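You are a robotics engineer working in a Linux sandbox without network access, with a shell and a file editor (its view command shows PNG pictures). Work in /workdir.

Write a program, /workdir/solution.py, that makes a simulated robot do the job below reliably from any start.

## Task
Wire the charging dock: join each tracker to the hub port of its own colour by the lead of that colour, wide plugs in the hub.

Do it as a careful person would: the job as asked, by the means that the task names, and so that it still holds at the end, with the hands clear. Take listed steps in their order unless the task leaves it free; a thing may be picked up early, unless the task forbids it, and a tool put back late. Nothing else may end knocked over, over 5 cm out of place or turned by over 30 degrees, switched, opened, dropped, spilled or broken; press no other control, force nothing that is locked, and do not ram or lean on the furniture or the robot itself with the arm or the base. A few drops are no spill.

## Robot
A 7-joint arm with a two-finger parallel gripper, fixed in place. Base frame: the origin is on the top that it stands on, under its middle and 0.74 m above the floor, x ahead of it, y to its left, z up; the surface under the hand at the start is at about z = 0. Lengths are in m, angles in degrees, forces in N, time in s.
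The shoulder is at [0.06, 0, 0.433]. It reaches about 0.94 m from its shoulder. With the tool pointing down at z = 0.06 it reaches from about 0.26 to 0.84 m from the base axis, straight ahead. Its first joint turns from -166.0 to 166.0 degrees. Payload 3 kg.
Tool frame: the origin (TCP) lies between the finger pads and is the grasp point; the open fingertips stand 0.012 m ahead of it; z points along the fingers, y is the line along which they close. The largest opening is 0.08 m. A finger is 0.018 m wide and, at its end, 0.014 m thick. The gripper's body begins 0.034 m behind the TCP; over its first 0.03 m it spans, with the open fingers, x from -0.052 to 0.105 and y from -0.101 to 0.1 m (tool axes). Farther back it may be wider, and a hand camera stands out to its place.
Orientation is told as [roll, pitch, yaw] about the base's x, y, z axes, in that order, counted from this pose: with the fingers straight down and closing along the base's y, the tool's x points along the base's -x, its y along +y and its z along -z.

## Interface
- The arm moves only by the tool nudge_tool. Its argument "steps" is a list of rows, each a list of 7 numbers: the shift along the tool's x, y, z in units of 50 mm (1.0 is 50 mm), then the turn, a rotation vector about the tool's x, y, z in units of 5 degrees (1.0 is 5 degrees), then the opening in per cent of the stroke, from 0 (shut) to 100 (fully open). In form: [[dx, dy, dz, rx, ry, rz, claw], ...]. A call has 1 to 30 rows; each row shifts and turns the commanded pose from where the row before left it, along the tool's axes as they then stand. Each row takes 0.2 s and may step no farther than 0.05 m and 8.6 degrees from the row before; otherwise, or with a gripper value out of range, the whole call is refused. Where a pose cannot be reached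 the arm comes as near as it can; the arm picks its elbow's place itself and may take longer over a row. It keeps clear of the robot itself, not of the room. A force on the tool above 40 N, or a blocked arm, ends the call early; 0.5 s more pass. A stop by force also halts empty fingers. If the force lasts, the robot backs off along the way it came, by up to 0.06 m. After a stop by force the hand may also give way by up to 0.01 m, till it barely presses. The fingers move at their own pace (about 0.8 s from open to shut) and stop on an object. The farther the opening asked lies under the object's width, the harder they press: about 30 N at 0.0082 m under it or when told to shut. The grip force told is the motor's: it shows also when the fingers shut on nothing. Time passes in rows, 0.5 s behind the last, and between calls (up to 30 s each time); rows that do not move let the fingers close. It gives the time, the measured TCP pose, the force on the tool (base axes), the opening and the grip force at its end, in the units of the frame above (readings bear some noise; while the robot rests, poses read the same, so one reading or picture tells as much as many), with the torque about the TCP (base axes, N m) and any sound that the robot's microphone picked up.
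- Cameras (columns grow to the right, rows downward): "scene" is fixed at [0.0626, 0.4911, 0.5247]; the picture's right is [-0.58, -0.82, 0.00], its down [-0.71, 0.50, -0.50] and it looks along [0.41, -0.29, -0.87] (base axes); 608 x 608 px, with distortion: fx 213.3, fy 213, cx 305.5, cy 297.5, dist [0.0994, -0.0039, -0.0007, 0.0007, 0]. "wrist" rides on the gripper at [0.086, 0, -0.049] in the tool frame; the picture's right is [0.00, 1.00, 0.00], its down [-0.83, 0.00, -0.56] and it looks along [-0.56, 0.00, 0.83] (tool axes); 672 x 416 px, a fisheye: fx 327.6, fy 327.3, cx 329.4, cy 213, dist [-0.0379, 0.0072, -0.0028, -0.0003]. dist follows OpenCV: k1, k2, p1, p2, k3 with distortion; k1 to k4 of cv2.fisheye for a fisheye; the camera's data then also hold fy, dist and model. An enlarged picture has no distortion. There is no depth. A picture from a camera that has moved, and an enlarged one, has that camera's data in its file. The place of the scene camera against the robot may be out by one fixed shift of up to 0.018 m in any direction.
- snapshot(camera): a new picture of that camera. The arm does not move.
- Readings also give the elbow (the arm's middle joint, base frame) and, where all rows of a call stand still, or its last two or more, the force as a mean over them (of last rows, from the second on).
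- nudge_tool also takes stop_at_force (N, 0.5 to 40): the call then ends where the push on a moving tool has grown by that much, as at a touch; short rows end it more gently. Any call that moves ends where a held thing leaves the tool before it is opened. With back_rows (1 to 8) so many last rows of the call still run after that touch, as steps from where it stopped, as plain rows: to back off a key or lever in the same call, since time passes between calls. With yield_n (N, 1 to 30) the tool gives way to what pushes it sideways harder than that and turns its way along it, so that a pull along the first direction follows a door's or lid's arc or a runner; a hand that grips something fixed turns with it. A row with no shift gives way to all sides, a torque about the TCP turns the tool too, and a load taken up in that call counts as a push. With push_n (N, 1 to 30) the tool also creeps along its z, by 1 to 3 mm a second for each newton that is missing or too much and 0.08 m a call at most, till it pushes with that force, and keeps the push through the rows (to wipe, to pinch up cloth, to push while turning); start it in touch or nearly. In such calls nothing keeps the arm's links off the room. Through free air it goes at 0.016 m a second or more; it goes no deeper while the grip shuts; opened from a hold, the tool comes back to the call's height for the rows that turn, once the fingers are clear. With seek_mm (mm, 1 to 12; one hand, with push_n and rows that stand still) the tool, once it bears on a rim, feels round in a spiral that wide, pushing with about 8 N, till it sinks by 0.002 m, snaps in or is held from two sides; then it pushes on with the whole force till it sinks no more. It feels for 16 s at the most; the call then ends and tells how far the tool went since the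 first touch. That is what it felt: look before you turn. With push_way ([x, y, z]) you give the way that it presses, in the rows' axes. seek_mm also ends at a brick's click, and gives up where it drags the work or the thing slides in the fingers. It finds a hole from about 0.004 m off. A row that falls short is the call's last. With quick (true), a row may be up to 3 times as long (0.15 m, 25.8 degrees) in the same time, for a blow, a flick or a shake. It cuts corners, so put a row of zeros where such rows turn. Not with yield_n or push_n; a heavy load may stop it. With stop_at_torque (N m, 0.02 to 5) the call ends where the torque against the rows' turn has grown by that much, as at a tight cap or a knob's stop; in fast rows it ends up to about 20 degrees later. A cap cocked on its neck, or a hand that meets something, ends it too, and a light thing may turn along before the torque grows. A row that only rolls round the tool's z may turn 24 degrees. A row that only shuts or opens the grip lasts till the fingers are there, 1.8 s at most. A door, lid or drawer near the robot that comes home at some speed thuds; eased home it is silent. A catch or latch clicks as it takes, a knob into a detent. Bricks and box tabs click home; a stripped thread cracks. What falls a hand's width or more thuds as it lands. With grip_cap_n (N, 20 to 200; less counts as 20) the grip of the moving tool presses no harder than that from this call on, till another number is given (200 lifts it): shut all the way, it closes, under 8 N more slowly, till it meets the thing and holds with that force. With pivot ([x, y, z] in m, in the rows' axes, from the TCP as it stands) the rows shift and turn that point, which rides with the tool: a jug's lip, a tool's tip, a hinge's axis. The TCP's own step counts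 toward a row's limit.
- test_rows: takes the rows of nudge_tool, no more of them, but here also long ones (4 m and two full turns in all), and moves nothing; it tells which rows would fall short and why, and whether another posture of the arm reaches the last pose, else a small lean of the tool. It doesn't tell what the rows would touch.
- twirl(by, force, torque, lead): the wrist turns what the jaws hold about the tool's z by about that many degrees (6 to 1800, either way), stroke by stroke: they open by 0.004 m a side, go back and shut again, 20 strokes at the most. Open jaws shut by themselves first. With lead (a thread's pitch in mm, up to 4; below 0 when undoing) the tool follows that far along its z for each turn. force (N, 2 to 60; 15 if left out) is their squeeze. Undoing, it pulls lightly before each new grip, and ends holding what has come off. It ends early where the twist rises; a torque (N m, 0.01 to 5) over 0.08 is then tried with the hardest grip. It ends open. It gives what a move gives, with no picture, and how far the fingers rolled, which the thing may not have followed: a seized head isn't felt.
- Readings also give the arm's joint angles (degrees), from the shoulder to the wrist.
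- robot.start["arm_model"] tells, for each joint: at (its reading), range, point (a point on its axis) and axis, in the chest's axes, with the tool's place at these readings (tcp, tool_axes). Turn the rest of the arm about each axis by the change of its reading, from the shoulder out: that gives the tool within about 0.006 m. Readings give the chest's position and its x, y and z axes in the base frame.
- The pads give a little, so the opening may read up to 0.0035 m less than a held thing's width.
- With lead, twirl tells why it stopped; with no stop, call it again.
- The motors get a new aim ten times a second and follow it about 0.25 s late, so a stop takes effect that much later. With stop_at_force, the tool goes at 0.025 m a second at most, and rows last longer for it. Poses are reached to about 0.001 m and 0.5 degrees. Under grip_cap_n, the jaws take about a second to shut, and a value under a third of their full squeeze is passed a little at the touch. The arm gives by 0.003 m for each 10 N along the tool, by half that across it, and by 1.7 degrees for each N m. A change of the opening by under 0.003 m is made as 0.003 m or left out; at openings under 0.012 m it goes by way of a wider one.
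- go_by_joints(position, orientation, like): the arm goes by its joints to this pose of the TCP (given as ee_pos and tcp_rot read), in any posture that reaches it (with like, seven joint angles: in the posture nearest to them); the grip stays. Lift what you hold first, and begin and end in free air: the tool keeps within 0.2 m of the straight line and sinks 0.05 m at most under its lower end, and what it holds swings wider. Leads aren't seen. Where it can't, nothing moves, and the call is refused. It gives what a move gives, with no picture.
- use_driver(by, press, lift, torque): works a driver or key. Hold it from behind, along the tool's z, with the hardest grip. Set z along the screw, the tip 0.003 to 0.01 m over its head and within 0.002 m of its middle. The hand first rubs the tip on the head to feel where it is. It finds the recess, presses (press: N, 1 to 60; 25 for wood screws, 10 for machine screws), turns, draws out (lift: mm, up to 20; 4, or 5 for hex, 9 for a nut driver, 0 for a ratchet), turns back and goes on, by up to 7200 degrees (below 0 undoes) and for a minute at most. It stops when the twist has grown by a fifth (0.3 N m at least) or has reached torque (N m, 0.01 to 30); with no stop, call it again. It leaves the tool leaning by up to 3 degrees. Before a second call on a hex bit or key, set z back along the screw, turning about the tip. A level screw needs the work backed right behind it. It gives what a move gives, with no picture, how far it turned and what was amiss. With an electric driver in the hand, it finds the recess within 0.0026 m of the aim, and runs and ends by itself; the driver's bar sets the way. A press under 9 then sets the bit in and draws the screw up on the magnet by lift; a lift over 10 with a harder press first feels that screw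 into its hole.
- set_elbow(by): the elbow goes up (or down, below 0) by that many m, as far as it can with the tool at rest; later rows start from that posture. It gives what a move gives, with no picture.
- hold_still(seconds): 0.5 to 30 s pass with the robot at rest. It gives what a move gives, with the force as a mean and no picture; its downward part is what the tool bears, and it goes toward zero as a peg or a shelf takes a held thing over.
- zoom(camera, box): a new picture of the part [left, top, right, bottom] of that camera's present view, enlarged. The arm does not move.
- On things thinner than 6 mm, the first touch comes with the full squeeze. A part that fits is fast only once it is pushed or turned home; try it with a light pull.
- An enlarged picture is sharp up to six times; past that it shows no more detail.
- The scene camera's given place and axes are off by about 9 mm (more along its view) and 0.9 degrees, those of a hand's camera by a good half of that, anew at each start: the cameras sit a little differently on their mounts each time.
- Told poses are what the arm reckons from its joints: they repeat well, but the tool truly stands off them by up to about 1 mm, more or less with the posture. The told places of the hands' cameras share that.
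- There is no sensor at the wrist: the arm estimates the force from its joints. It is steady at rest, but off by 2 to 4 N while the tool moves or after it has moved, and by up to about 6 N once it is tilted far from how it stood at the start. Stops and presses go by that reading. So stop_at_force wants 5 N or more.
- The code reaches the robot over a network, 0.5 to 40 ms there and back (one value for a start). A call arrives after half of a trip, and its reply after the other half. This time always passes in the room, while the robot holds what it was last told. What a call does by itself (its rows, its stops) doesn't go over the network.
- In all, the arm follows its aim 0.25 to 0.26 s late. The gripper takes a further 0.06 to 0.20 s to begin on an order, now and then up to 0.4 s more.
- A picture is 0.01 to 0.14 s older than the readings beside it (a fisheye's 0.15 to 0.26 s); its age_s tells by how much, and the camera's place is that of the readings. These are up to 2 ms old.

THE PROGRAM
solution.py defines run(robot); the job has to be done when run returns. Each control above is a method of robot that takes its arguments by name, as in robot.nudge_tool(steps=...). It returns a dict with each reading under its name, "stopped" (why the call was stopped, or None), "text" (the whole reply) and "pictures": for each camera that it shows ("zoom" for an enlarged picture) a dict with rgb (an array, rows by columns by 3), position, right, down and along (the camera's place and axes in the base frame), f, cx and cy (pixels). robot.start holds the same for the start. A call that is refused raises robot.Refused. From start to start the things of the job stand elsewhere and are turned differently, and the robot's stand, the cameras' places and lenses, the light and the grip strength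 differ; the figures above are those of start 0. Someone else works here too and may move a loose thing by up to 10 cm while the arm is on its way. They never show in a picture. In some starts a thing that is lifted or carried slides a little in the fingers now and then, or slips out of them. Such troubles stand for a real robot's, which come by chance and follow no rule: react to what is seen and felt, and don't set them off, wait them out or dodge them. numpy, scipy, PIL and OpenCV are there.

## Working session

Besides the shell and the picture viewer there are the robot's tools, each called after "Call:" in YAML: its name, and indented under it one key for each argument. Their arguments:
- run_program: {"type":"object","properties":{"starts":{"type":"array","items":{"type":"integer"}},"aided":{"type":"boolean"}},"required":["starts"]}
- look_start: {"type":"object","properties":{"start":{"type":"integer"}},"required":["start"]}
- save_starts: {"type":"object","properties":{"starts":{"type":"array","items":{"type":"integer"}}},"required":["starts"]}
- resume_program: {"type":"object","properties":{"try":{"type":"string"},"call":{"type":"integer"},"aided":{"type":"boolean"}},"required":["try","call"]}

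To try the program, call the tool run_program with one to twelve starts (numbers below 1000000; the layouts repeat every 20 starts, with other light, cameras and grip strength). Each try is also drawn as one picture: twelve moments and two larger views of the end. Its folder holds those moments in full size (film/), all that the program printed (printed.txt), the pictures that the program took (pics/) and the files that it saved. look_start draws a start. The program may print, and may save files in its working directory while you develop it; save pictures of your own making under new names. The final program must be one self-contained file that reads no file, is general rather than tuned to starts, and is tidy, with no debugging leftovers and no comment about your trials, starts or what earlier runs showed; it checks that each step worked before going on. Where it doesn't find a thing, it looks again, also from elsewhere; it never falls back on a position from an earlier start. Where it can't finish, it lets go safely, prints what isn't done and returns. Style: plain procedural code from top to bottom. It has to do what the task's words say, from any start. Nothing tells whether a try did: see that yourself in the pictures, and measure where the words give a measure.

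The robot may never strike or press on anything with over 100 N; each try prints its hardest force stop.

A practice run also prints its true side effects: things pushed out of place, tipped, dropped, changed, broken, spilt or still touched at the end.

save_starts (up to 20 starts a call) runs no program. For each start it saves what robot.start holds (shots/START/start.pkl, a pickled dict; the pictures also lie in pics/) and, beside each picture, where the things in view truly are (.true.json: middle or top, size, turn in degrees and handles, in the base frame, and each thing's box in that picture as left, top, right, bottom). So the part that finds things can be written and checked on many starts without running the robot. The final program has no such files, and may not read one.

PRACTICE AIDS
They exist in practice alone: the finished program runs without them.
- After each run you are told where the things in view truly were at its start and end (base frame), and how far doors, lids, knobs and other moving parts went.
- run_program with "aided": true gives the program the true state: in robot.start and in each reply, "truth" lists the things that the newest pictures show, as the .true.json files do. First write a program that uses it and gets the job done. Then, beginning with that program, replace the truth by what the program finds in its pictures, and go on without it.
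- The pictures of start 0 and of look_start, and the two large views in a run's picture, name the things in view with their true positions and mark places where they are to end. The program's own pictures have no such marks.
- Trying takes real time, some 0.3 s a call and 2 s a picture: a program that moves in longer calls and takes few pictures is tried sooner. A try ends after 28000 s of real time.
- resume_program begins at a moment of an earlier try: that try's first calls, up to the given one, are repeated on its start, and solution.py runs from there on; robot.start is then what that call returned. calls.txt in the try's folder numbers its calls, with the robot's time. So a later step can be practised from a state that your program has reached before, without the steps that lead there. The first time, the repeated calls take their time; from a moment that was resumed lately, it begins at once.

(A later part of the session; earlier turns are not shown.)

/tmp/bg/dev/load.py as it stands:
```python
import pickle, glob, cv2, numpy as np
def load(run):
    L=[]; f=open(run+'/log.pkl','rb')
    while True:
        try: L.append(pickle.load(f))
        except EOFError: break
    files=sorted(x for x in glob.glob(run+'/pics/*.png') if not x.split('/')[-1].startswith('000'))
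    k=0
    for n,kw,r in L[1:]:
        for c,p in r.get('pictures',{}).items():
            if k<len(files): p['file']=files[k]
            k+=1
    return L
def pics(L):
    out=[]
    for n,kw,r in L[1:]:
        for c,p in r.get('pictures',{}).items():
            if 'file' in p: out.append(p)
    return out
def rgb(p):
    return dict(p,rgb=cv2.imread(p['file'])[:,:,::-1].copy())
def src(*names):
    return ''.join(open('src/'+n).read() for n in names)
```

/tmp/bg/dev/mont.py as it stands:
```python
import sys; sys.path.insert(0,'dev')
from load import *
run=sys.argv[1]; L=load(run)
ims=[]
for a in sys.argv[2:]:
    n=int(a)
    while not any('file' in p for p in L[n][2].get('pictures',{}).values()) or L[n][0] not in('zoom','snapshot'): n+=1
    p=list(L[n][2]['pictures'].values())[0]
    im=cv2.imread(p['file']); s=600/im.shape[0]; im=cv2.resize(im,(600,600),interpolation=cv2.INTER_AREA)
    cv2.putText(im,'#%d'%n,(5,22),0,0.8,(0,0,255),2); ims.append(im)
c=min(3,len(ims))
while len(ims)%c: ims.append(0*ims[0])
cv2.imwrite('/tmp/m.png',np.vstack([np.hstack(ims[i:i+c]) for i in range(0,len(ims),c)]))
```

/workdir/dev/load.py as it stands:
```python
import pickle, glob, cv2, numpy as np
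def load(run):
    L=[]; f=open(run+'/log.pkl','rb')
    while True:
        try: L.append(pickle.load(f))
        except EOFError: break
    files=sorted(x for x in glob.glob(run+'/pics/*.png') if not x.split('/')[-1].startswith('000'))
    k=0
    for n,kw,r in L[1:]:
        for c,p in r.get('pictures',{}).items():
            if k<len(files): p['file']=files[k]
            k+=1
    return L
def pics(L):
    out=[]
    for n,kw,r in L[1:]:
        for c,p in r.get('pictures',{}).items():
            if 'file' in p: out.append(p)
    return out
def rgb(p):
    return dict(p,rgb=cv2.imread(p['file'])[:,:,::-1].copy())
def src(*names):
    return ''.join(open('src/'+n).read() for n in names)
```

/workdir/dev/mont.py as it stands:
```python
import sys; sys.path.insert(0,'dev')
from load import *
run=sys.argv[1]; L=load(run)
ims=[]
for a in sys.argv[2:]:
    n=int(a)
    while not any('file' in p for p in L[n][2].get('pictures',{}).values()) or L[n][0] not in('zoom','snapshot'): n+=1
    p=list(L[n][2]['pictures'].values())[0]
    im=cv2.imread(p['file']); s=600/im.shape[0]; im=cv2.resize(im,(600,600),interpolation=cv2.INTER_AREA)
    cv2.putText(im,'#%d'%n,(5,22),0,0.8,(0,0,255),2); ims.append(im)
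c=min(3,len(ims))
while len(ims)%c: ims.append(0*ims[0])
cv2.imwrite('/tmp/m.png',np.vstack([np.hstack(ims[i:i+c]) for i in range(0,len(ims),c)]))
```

```bash
cd /workdir && cat dev/tr.py; python3 dev/tr.py runs/022_start116 96 165 bw | cut -c1-170; python3 dev/mont.py runs/022_start116 98 110 118 133 304 400
```

```text
import sys,re; sys.path.insert(0,'dev')
from load import *
np.set_printoptions(suppress=True,linewidth=200)
# tr.py RUN first last name...: the calls in the dock's frame with the true places of these plugs (gw, rn, ...)
run=sys.argv[1]; L=load(run); C=dict(r='red',y='yellow',g='green',b='blue',w='white'); K=dict(w='wide',n='narrow')
for l in open(run+'/trace.txt'):
    if l.startswith('calibration'): o=np.array([float(x) for x in re.findall(r'\[(.*?)\]',l)[1].split()][:2]+[0])
o=np.round((o-[0,21,0])/25)*25+[0,21,0]
for i in range(int(sys.argv[2]),int(sys.argv[3])+1):
    f,kw,r=L[i]
    if 'ee_pos' not in r: continue
    s=''
    for a in sys.argv[4:]:
        for t in r.get('truth',[]):
            if t['name']==f'{K[a[1]]} {C[a[0]]} plug': s+=' %s %s %d %d'%(a,(np.array(t['centre'])*1000-o).round().astype(int),t['yaw']%360-180,t['tilt'])
    print('#%d t%.0f'%(i,r['t']),(np.array(r['ee_pos'])*1000-o).round(1),np.round(r['tcp_rot']).astype(int),'F',np.round(r.get('mean force',r['force'])).astype(int),'w%.1f'%(r['gripper_width']*1000),s,r.get('heard',''),(r['stopped'] or '')[11:60])
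#97 t153 [-85.1 135.  132.2] [ 0 22 90] F [-3  0  0] w15.2  bw [-90  21   5] -12 91  
#100 t157 [-83.1  49.1  57.4] [ 0 30 78] F [-3  0  2] w12.0  bw [-90  21   5] -12 91  
#101 t159 [-83.6  50.6  15.2] [ 0 30 78] F [-4 -1  2] w12.0  bw [-90  21   5] -12 91  
#102 t160 [-83.3  50.   15.1] [ 0 30 78] F [-5  0  4] w2.0  bw [-90  20   6] -12 96  
#103 t161 [-83.4  56.9  15.5] [ 0 30 78] F [-4 -2  2] w2.0  bw [-89  27   5] -11 93  
#105 t163 [-43.2 149.7  56.9] [  0  30 107] F [-2  0  1] w1.8  bw [-36 120  44] 15 87  
#106 t166 [-44.9 149.4  15.8] [  0  30 107] F [-4  2  4] w2.0  bw [-39 120  12] -3 109  
#107 t168 [-44.9 149.3  16.3] [  0  30 107] F [-2  0  1] w22.0  bw [-28 131   9] 45 90  
#108 t169 [-45.1 149.5  89. ] [  0  30 107] F [-2 -1  0] w22.0  bw [-28 126  13] 68 67  
#109 t171 [-42.7 191.1 122.3] [ 0 32 90] F [-4  0  0] w22.0  bw [-28 126  13] 68 67  
#112 t175 [-29.6 128.8  57. ] [  0  14 137] F [-2 -2  2] w22.0  bw [-28 126  13] 68 67  
#113 t177 [-29.4 128.5  14.6] [  0  14 137] F [-2 -2  0] w22.0  bw [-28 126  13] 68 67  
#114 t178 [-29.5 128.5  14.4] [  0  14 137] F [-3 -2  0] w16.8  bw [-27 127  13] 69 68  
#115 t179 [-29.4 128.5  14.4] [  0  14 137] F [-3 -2  0] w21.8  bw [-27 126  13] 69 67  
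#116 t181 [-29.7 128.6  91.1] [  0  14 137] F [-3  0  0] w21.8  bw [-27 126  13] 69 67  
#117 t183 [-45.7 189.  122.9] [ 0 32 90] F [-3  0  1] w21.8  bw [-27 126  13] 69 67  
#120 t187 [-46.5 144.3  56.7] [  0   7 137] F [-4 -1  0] w12.8  bw [-27 126  13] 69 67  
#121 t190 [-46.  144.8  13.9] [  0   7 137] F [-3  0  2] w12.8  bw [-27 126  13] 69 67  
#122 t190 [-45.1 143.8  14.7] [  0   7 137] F [-2  0  1] w12.8  bw [-27 126  13] 69 67  
#123 t191 [-45.  143.7  14.9] [  0   7 137] F [-2  0  2] w4.6  bw [-26 127  14] 70 67  
#125 t196 [58.9 80.9 91.3] [ 0  7 90] F [-2  0  1] w4.4  bw [60 56 90] 26 66  
#128 t199 [ -3.7 164.8  56.6] [  0   7 124] F [-4  0  1] w4.4  bw [ 11 144  55] 59 66  
#129 t202 [ -4.4 165.9  15.1] [  0   7 124] F [-4 -2  3] w4.4  bw [ 10 145  14] 59 66  
#130 t202 [ -4.5 165.8  15. ] [  0   7 124] F [-4 -2  1] w21.6  bw [ 11 145  13] 50 67  
#131 t204 [ -5.4 167.7  90.2] [  0   7 124] F [-3 -1  1] w21.6  bw [ 11 145  13] 50 67  
#132 t206 [ -4.5 211.9 122.6] [ 0 32 90] F [-2  0  0] w21.6  bw [ 11 145  13] 50 67  
#135 t211 [  8.4 147.4  57.5] [  0  25 135] F [-3  2  2] w26.4  bw [ 11 145  13] 50 67  
#136 t213 [  8.1 147.4  14.8] [  0  25 135] F [-3 -2  4] w26.4  bw [ 11 145  13] 50 67  
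#137 t214 [  8.2 147.4  14.8] [  0  25 135] F [-2 -1  2] w18.4  bw [ 12 144  13] 59 66  
#138 t215 [  8.2 147.4  14.8] [  0  25 135] F [-2 -1  2] w26.4  bw [ 12 145  12] 56 67  
#139 t217 [  7.8 146.9  89.7] [  0  25 135] F [-3  0  0] w26.4  bw [ 12 145  12] 56 67  
#140 t219 [ -3.7 211.3 123.1] [ 0 32 90] F [-4 -2  1] w26.4  bw [ 12 145  12] 56 67  
#143 t224 [  4.2 154.5  57.2] [  0   7 134] F [-3 -1  1] w22.4  bw [ 12 145  12] 56 67  
#144 t227 [  4.  153.4  13.2] [  0   7 134] F [-2  0  5] w22.2  bw [ 12 145  12] 56 67  
#145 t228 [ -4.9 161.9  13.1] [  0   7 134] F [-1 -3  5] w22.4  bw [ 12 145  12] 56 67  
#146 t229 [ -5.1 162.8  13. ] [  0   7 134] F [-2 -1  4] w4.6  bw [ 12 145  12] 55 67  
#147 t232 [57.8 79.4 88.7] [ 0  7 90] F [-4  1  0] w4.4  bw [58 55 88] 13 67  
#150 t235 [ 34.8 185.8  56.8] [  0   7 141] F [-4  0  2] w4.6  bw [ 54 171  56] 64 67  
#151 t237 [ 35.8 185.1  13.1] [  0   7 141] F [-3  0  4] w4.6  bw [ 55 170  12] 64 67  
#152 t238 [ 35.7 185.1  13.1] [  0   7 141] F [-3  1  3] w21.6  bw [ 55 170  13] 64 67  
#153 t240 [ 33.3 185.8  89.2] [  0   7 141] F [-3 -1  1] w21.6  bw [ 55 170  13] 64 67  
#154 t242 [ 35.3 232.  123.3] [ 0 32 90] F [-3 -1  1] w21.6  bw [ 55 170  13] 64 67  
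#157 t247 [ 54.  172.9  57.2] [  0  14 142] F [-3 -2  0] w21.6  bw [ 55 170  13] 64 67  
#158 t249 [ 53.1 171.5  13.9] [  0  14 142] F [-4 -1  2] w21.6  bw [ 55 170  13] 64 67  
#159 t250 [ 53.2 171.5  13.9] [  0  14 142] F [-3 -1  2] w17.6  bw [ 55 170  13] 64 67  
#160 t251 [ 53.2 171.4  13.9] [  0  14 142] F [-3 -1  2] w22.6  bw [ 55 170  13] 64 67  
#161 t253 [ 52.5 171.3  89.9] [  0  14 142] F [-3  0  0] w22.6  bw [ 55 170  13] 64 67  
#162 t255 [-165.2  136.3  132.1] [ 0 22 90] F [-4  0  2] w22.6  bw [ 55 170  13] 64 67  
#165 t259 [-143.7   22.5   56.7] [-5 25 78] F [-3  0  0] w22.6  bw [ 55 170  13] 64 67  
```

View /tmp/m.png

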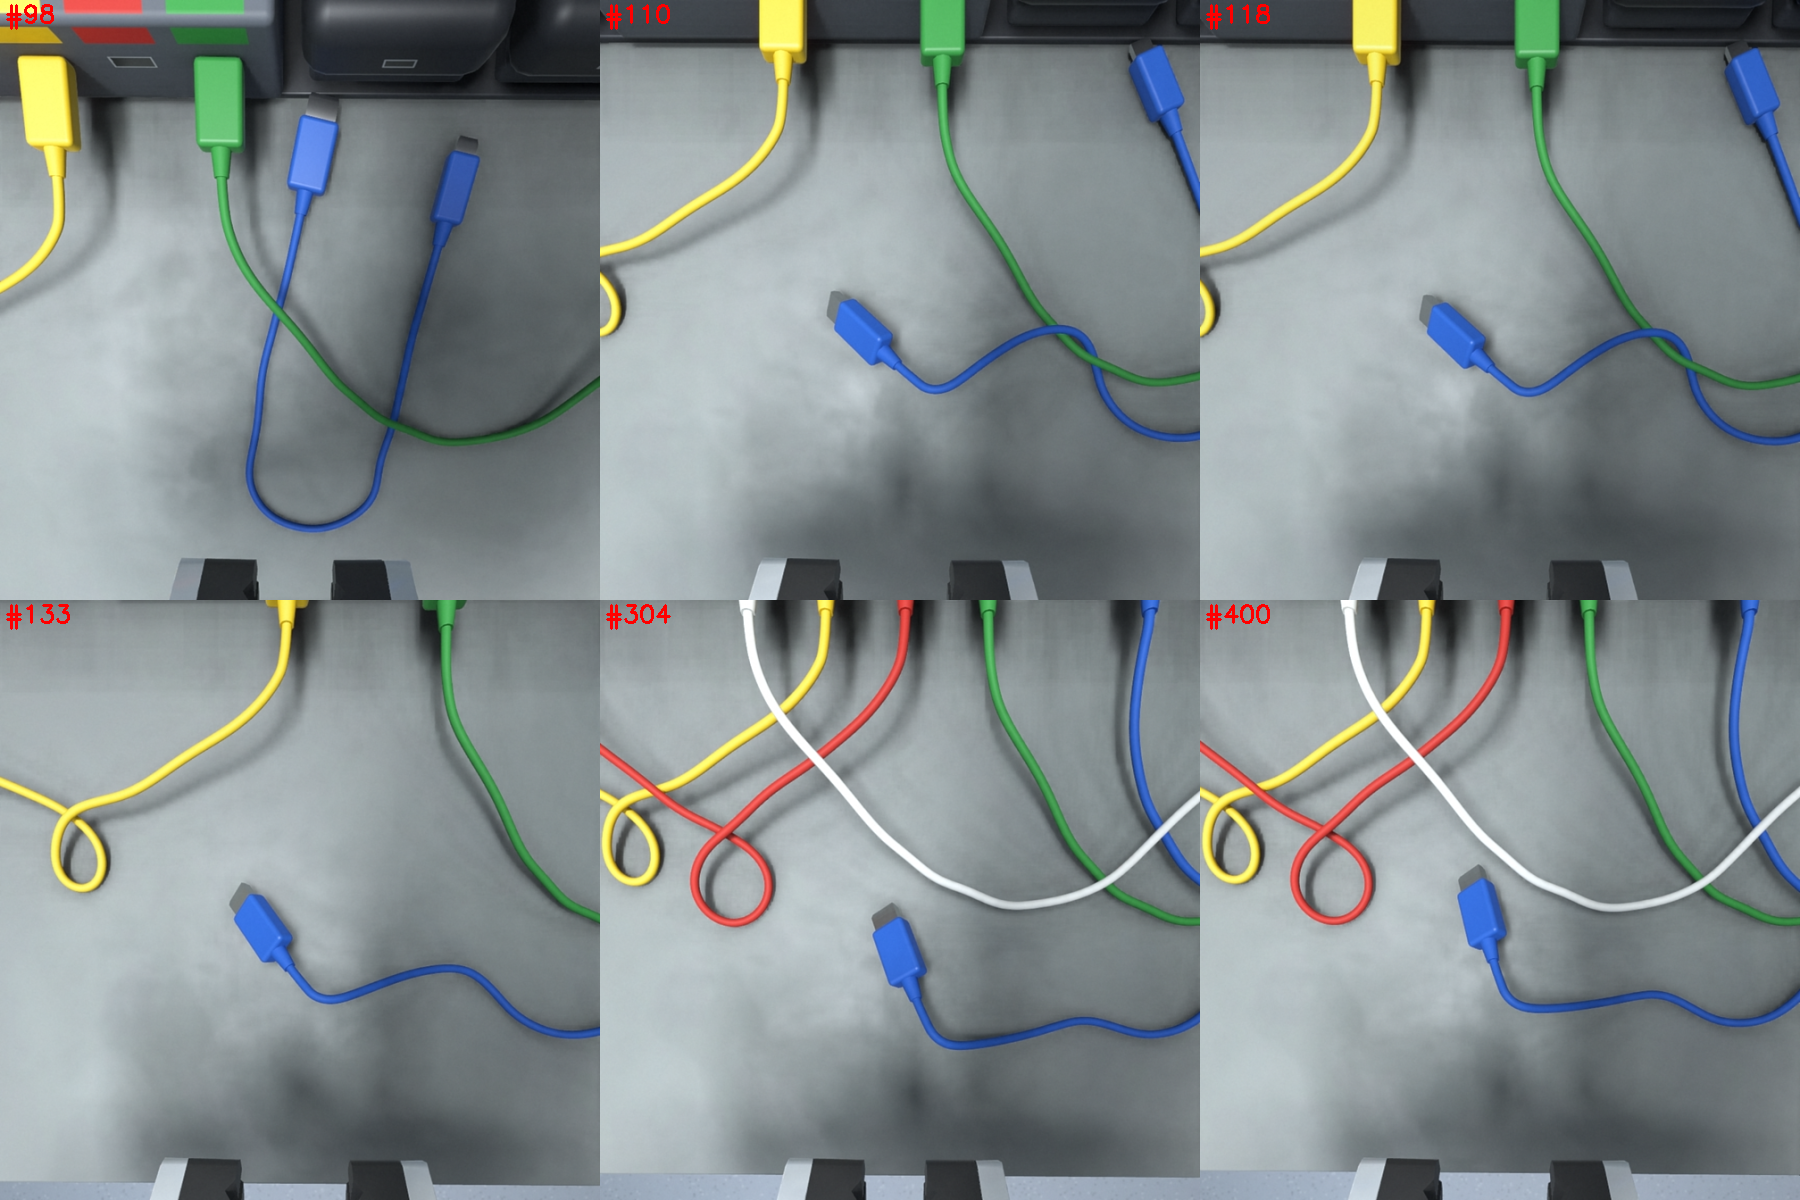

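```bash
cd /workdir && python3 dev/tr.py runs/022_start114 72 113 yn | cut -c1-190; python3 dev/tr.py runs/022_start114 173 260 rn yn | cut -c1-200; python3 dev/mont.py runs/022_start114 56 76 87 96 113 174 193 202 212
```

```text
#72 t104 [ 0.3 43.6 90.1] [ 0  7 91] F [ 0  0 -2] w12.4  yn [78 37  6] 164 90  
#73 t105 [  0.5 120.2 132.5] [ 0 22 90] F [ 0  0 -1] w12.4  yn [78 37  6] 164 90  
#75 t108 [ 78.1 134.9 132.5] [ 0 22 90] F [0 0 0] w12.4  yn [78 37  6] 164 90  
#78 t112 [79.1 36.1 57.1] [ 0  7 93] F [0 0 0] w15.4  yn [78 37  6] 164 90  
#79 t114 [78.7 36.5 13.9] [ 0  7 94] F [1 0 0] w15.4  yn [78 37  6] 164 90  
#80 t115 [79.1 35.8 13.5] [ 0  7 94] F [ 0 -1  1] w8.3  yn [79 37  6] -58 90  
#82 t118 [144.7  99.3  57. ] [  0   7 124] F [ 0  0 -1] w8.3  yn [144 100  50] -116 90  
#83 t120 [144.6  99.8  13.7] [  0   7 124] F [ 0  0 -1] w8.3  yn [144 101   6] -107 90  
#84 t122 [144.5  99.8  13.6] [  0   7 124] F [ 0  0 -1] w22.2  yn [146  98   5] 62 90  
#85 t123 [143.9 100.3  89.7] [  0   7 124] F [1 0 0] w22.2  yn [146  98   5] 63 90  
#86 t125 [131.6 165.9 123.3] [ 0 32 90] F [ 1  0 -1] w22.2  yn [146  98   5] 63 90  
#89 t130 [128.5 117.1  57.2] [ 16   2 155] F [1 0 0] w13.2  yn [146  98   5] 63 90  
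#90 t133 [128.1 115.7  18. ] [ 16   2 155] F [1 0 0] w13.1  yn [146  98   5] 63 90  row 9: the force on the tool changed by as much a
#91 t137 [121.   99.8  12.8] [  0   2 155] F [0 0 2] w13.1  yn [144  92   5] 65 90  
#92 t138 [120.9  99.5  12.7] [  0   2 155] F [-1 -1  3] w4.6  yn [143  90   5] 66 90  
#93 t139 [120.6  99.3  12.8] [  0   2 155] F [ 0  0 -1] w13.5  yn [142  89   5] 64 90  
#94 t141 [121.1  99.7  90.1] [  0   2 155] F [0 0 0] w13.5  yn [142  89   5] 64 90  
#95 t144 [ 48.4 174.9 188.5] [ 0 26 90] F [1 0 0] w13.5  yn [142  89   5] 64 90  
#98 t147 [130.5 190.3 122.3] [ 0 32 90] F [ 1 -1 -1] w13.5  yn [142  89   5] 64 90  
#100 t151 [111.5 103.2  56.6] [  0   7 156] F [-1  1  0] w13.5  yn [142  89   5] 64 90  
#101 t154 [111.1 103.5  13.4] [  0   7 155] F [ 1 -1 -2] w13.5  yn [142  89   5] 64 90  
#102 t154 [111.1 103.4  13.3] [  0   7 155] F [ 1 -1 -2] w1.9  yn [142  89   5] 65 90  
#103 t159 [ 57.4 132.6  53.6] [  0   7 156] F [ 0 -2  0] w1.9  yn [ 88 118  44] 66 88  
#105 t161 [143.1 108.8  91.1] [  0   7 156] F [-1  0  0] w1.9  yn [174  95  81] 66 88  
#106 t163 [142.6 109.7  57.9] [  0   7 137] F [ 0 -1  0] w1.9  yn [167  86  48] 47 88  
#107 t165 [142.5 109.9  13.6] [  0   7 137] F [ 0  0 -1] w1.9  yn [167  86   5] 46 90  
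#108 t166 [142.4 109.9  13.6] [  0   7 137] F [ 0  0 -1] w11.9  yn [167  86   5] 50 90  
#109 t168 [140.7 110.6  90. ] [  0   7 137] F [ 1  0 -2] w11.9  yn [163  90   6] 65 82  
#110 t170 [171.  135.  131.8] [ 0 22 90] F [1 1 1] w11.9  yn [163  90   6] 65 82  
#112 t172 [142.7 152.6 127. ] [ 0 28 90] F [0 0 0] w11.9  yn [163  90   6] 65 82  
#173 t271 [110.6 156.4 126. ] [ 0 29 90] F [ 1 -1 -1] w15.1  rn [111  83   5] 6 88 yn [190  15  34] 0 90  
#176 t275 [113.9  62.4  57.8] [ 0  7 81] F [ 0  0 -1] w25.1  rn [111  83   5] 6 88 yn [190  15  34] 0 90  
#177 t277 [114.5  62.   13.5] [ 0  7 81] F [1 0 0] w25.0  rn [111  83   5] 6 88 yn [190  15  34] 0 90  
#178 t278 [114.4  62.   13.4] [ 0  7 81] F [1 0 0] w7.0  rn [118  85   6] -9 87 yn [190  15  34] 0 90  
#180 t281 [131.7 150.   58.7] [ 0  7 90] F [ 1 -3  2] w7.0  rn [132 156  30] 0 177 yn [ 98 243  10] -170 81 pop 
#181 t282 [132.4 152.7  53.5] [ 0  7 90] F [1 0 3] w7.0  rn [132 156  26] -1 171 yn [103 240  10] -174 79  row 4: the force on the tool changed by as much a
#182 t284 [132.1 153.   55.1] [ 0  7 90] F [0 0 0] w22.1  rn [129 155  28] -1 170 yn [101 240   9] -173 82  
#183 t285 [131.2 152.1  87.7] [ 0  7 90] F [ 1  1 -2] w22.0  rn [123 150  30] -16 174 yn [100 240  10] -168 81  
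#184 t287 [189.9  93.7 141.5] [ 0 22 90] F [ 1  0 -2] w22.0  rn [123 150  30] -16 174 yn [100 240  10] -168 81  
#186 t289 [-20.3  95.  142.5] [ 0 22 90] F [ 0  0 -1] w22.0  rn [123 150  30] -16 174 yn [100 240  10] -168 81  
#188 t292 [-231.5   94.6  143.7] [ 0 22 90] F [ 1  0 -1] w22.0  rn [123 150  30] -16 174 yn [100 240  10] -168 81  
#190 t296 [190.7 118.5 130.8] [ 0 22 90] F [ 0  0 -1] w22.0  rn [123 150  30] -16 174 yn [100 240  10] -168 81  
#192 t298 [132.  235.6 123. ] [ 0 32 90] F [ 0  0 -1] w22.0  rn [123 150  30] -16 174 yn [100 240  10] -168 81  
#195 t302 [124.3 180.1  56.7] [ 0  7 82] F [ 1 -1  0] w12.0  rn [123 150  30] -16 174 yn [100 240  10] -168 81  
#196 t304 [124.5 180.7  16.7] [ 0  7 82] F [0 0 0] w12.0  rn [120 149  29] -16 169 yn [100 240  10] -166 81  row 9: the force on the tool changed by as much a
#197 t305 [123.  176.9  16.7] [ 0  7 81] F [0 0 0] w12.1  rn [118 145  29] -15 167 yn [101 236  10] -165 81  
#198 t306 [122.5 177.2  16.4] [ 0  7 81] F [0 0 2] w0.0  rn [121 143  29] -24 172 yn [105 236   9] -165 81  
#199 t307 [123.  176.9  16.5] [ 0  7 81] F [1 0 2] w11.9  rn [118 144  29] -15 166 yn [102 238   9] -168 81  
#200 t309 [122.6 177.5  89.8] [ 0  7 81] F [ 0 -1 -1] w12.0  rn [125 145  29] -14 178 yn [104 237  10] -179 81  
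#201 t310 [ 95.8 234.9 122.5] [ 0 32 90] F [0 0 0] w12.0  rn [128 145  29] -14 172 yn [105 237  10] -179 79  
#204 t313 [124.5 148.8 127. ] [ 0 26 90] F [-1 -1 -1] w12.0  rn [146 148   9] -50 100 yn [114 238  10] 179 68  
#206 t319 [ 90. 124.  57.] [   0    7 -132] F [ 1 -1 -1] w12.0  rn [146 148   9] -50 100 yn [114 238  10] 179 68  
#207 t321 [ 90.  123.8  13.4] [   0    7 -132] F [ 1  1 -1] w12.0  rn [146 148   9] -49 100 yn [114 238  10] 179 68  
#208 t322 [ 90.  123.8  13.3] [   0    7 -132] F [ 1  1 -1] w0.0  rn [146 148   9] -49 100 yn [114 238  10] 179 68  
#209 t323 [ 90.  123.8  13.3] [   0    7 -132] F [ 1  1 -1] w12.0  rn [146 148   9] -49 100 yn [114 238  10] 179 68  
#210 t325 [ 89.5 123.2  90. ] [   0    7 -132] F [ 0  0 -1] w12.0  rn [140 145   9] -53 99 yn [114 238   9] 179 70  
#211 t329 [125.2 189.  122.8] [ 0 32 90] F [2 0 0] w12.0  rn [140 145   9] -53 99 yn [114 238   9] 179 70  
#214 t335 [167.9 151.2  57.4] [   0   25 -167] F [0 0 0] w18.0  rn [140 145   9] -53 99 yn [114 238   9] 179 70  
#215 t338 [167.8 150.7  15. ] [   0   25 -167] F [0 0 2] w18.1  rn [140 145   9] -53 99 yn [114 238   9] 179 70  
#216 t339 [164.7 150.1  15.1] [   0   25 -167] F [ 0  0 -1] w18.0  rn [140 145   9] -53 99 yn [114 238   9] 179 70  row 2: the force on the tool changed by as much a
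#217 t340 [165.4 150.5  15. ] [   0   25 -167] F [0 0 0] w1.5  rn [140 145   9] 16 99 yn [114 238   9] 179 70  
#218 t340 [165.  151.4  15. ] [   0   25 -167] F [0 2 1] w18.3  rn [140 145   9] -48 98 yn [114 238   9] 179 70  
#219 t342 [164.2 150.   89.3] [   0   25 -167] F [ 0  0 -1] w18.5  rn [140 145   9] -48 98 yn [114 238   9] 179 70  
#220 t346 [118.2 186.1 122.7] [ 0 32 90] F [1 0 0] w18.5  rn [140 145   9] -48 98 yn [114 238   9] 179 70  
#223 t352 [160.4 148.2  57.4] [   0   14 -158] F [-1 -1  0] w22.6  rn [140 145   9] -48 98 yn [114 238   9] 179 70  
#224 t354 [159.7 148.2  14.1] [   0   14 -158] F [1 2 1] w22.6  rn [140 145   9] -48 98 yn [114 237   9] 179 71  
#225 t355 [149.7 145.6  14.2] [   0   14 -158] F [0 1 0] w22.4  rn [140 146   9] -50 99 yn [113 236   8] 171 76  row 4: the force on the tool changed by as much a
#226 t356 [149.7 145.5  14.2] [   0   14 -158] F [0 1 0] w8.3  rn [141 142   8] 20 97 yn [114 232   8] 171 74  
#227 t359 [117.5 138.9  25.6] [   0   14 -158] F [ 0  0 -1] w8.3  rn [109 135  20] 20 97 yn [104 231   9] 164 86  
#229 t364 [ 72.9 150.1  56.6] [ 0 14 73] F [ 1  0 -1] w8.3  rn [ 76 159  51] -108 97 yn [156 208  14] 112 54  
#230 t367 [ 72.6 149.7  15.6] [ 0 14 73] F [ 0 -2  2] w8.3  rn [ 75 159  10] -108 97 yn [173 206   7] 95 79  row 9: the force on the tool changed by as much a
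#231 t368 [ 73.2 150.4  15. ] [ 0 14 73] F [ 1 -1  0] w22.2  rn [ 77 165  16] -71 124 yn [168 209   8] 86 90  
#232 t369 [ 73.6 151.4  89.8] [ 0 14 73] F [ 2  0 -1] w22.2  rn [ 75 169   9] -113 99 yn [171 206   6] 86 82  
#233 t371 [ 77.9 214.7 123.1] [ 0 32 90] F [0 0 0] w22.2  rn [ 75 169   9] -113 99 yn [171 206   6] 86 82  
#236 t374 [ 93.7 147.8  56.5] [  0  25 131] F [0 0 1] w18.1  rn [ 75 169   9] -113 99 yn [171 206   6] 86 82  
#237 t377 [ 93.2 148.5  15. ] [  0  25 131] F [-1  0  1] w18.1  rn [ 75 169   9] -113 99 yn [171 206   6] 86 83  
#238 t379 [ 70.6 174.3  15.2] [  0  25 131] F [1 0 0] w18.1  rn [ 74 169  10] -107 104 yn [158 213   8] 80 90  
#239 t380 [ 71.1 174.7  15.2] [  0  25 131] F [1 0 1] w8.3  rn [ 75 170  10] -48 104 yn [157 214   8] 81 90  
#240 t382 [ 51.1 195.7  26.5] [  0  25 131] F [-1 -4  0] w8.3  rn [ 55 191  21] -49 104 yn [138 224   7] 79 90  
#242 t385 [116.  107.   57.4] [ 0 25 90] F [1 0 0] w8.3  rn [116 101  52] -89 104 yn [151 202  12] 160 58  
#243 t387 [115.8 107.   15.2] [ 0 25 90] F [ 0 -1  3] w8.3  rn [116 101  10] -89 104 yn [174 206   6] 145 85  
#244 t388 [116.9 107.2  15.2] [ 0 25 90] F [2 0 3] w21.9  rn [119 105   6] 105 90 yn [174 208   7] 141 80  
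#245 t390 [116.2 108.8  89.3] [ 0 25 90] F [1 0 0] w22.2  rn [133 116   6] -133 90 yn [179 221   7] 138 80  
#246 t391 [115.7 170.2 122.1] [ 0 32 90] F [ 0  0 -1] w22.2  rn [133 116   6] -133 90 yn [179 221   7] 138 80  
#249 t395 [139.8 107.7  57.6] [  0   7 126] F [1 0 0] w15.2  rn [133 116   6] -133 90 yn [179 221   7] 138 80  
#250 t398 [140.  107.2  13.5] [  0   7 126] F [0 0 1] w15.2  rn [133 116   6] -133 90 yn [179 221   7] 138 80  
#251 t399 [140.  107.2  13.5] [  0   7 126] F [0 0 0] w8.3  rn [133 117   6] -154 90 yn [179 221   7] 138 80  
#253 t402 [ 66.1 136.9  57.1] [ 0  7 56] F [ 0  0 -1] w7.7  rn [ 71 144  37] -125 127 yn [175 195   9] 107 70  
#254 t404 [ 66.4 137.8  33.4] [ 0  7 55] F [1 0 0] w7.7  rn [ 73 147  15] -125 114 yn [186 187   7] 92 89  row 7: the force on the tool changed by as much a
#255 t405 [ 66.4 137.8  33.3] [ 0  7 55] F [ 1  0 -1] w21.7  rn [ 77 151  20] -74 139 yn [185 191   8] 87 90  
#256 t407 [ 66.7 138.3  89.6] [ 0  7 55] F [ 1  0 -1] w21.7  rn [ 85 151  21] -73 140 yn [187 191   8] 85 90  
#257 t409 [ 85.8 210.4 122.9] [ 0 32 90] F [ 1  0 -2] w21.7  rn [ 90 150  16] -82 124 yn [187 191   8] 85 90  
#259 t411 [203.9 163.2 123.8] [ 0 31 90] F [1 1 0] w21.7  rn [ 90 150  16] -82 124 yn [187 191   8] 85 90  
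```

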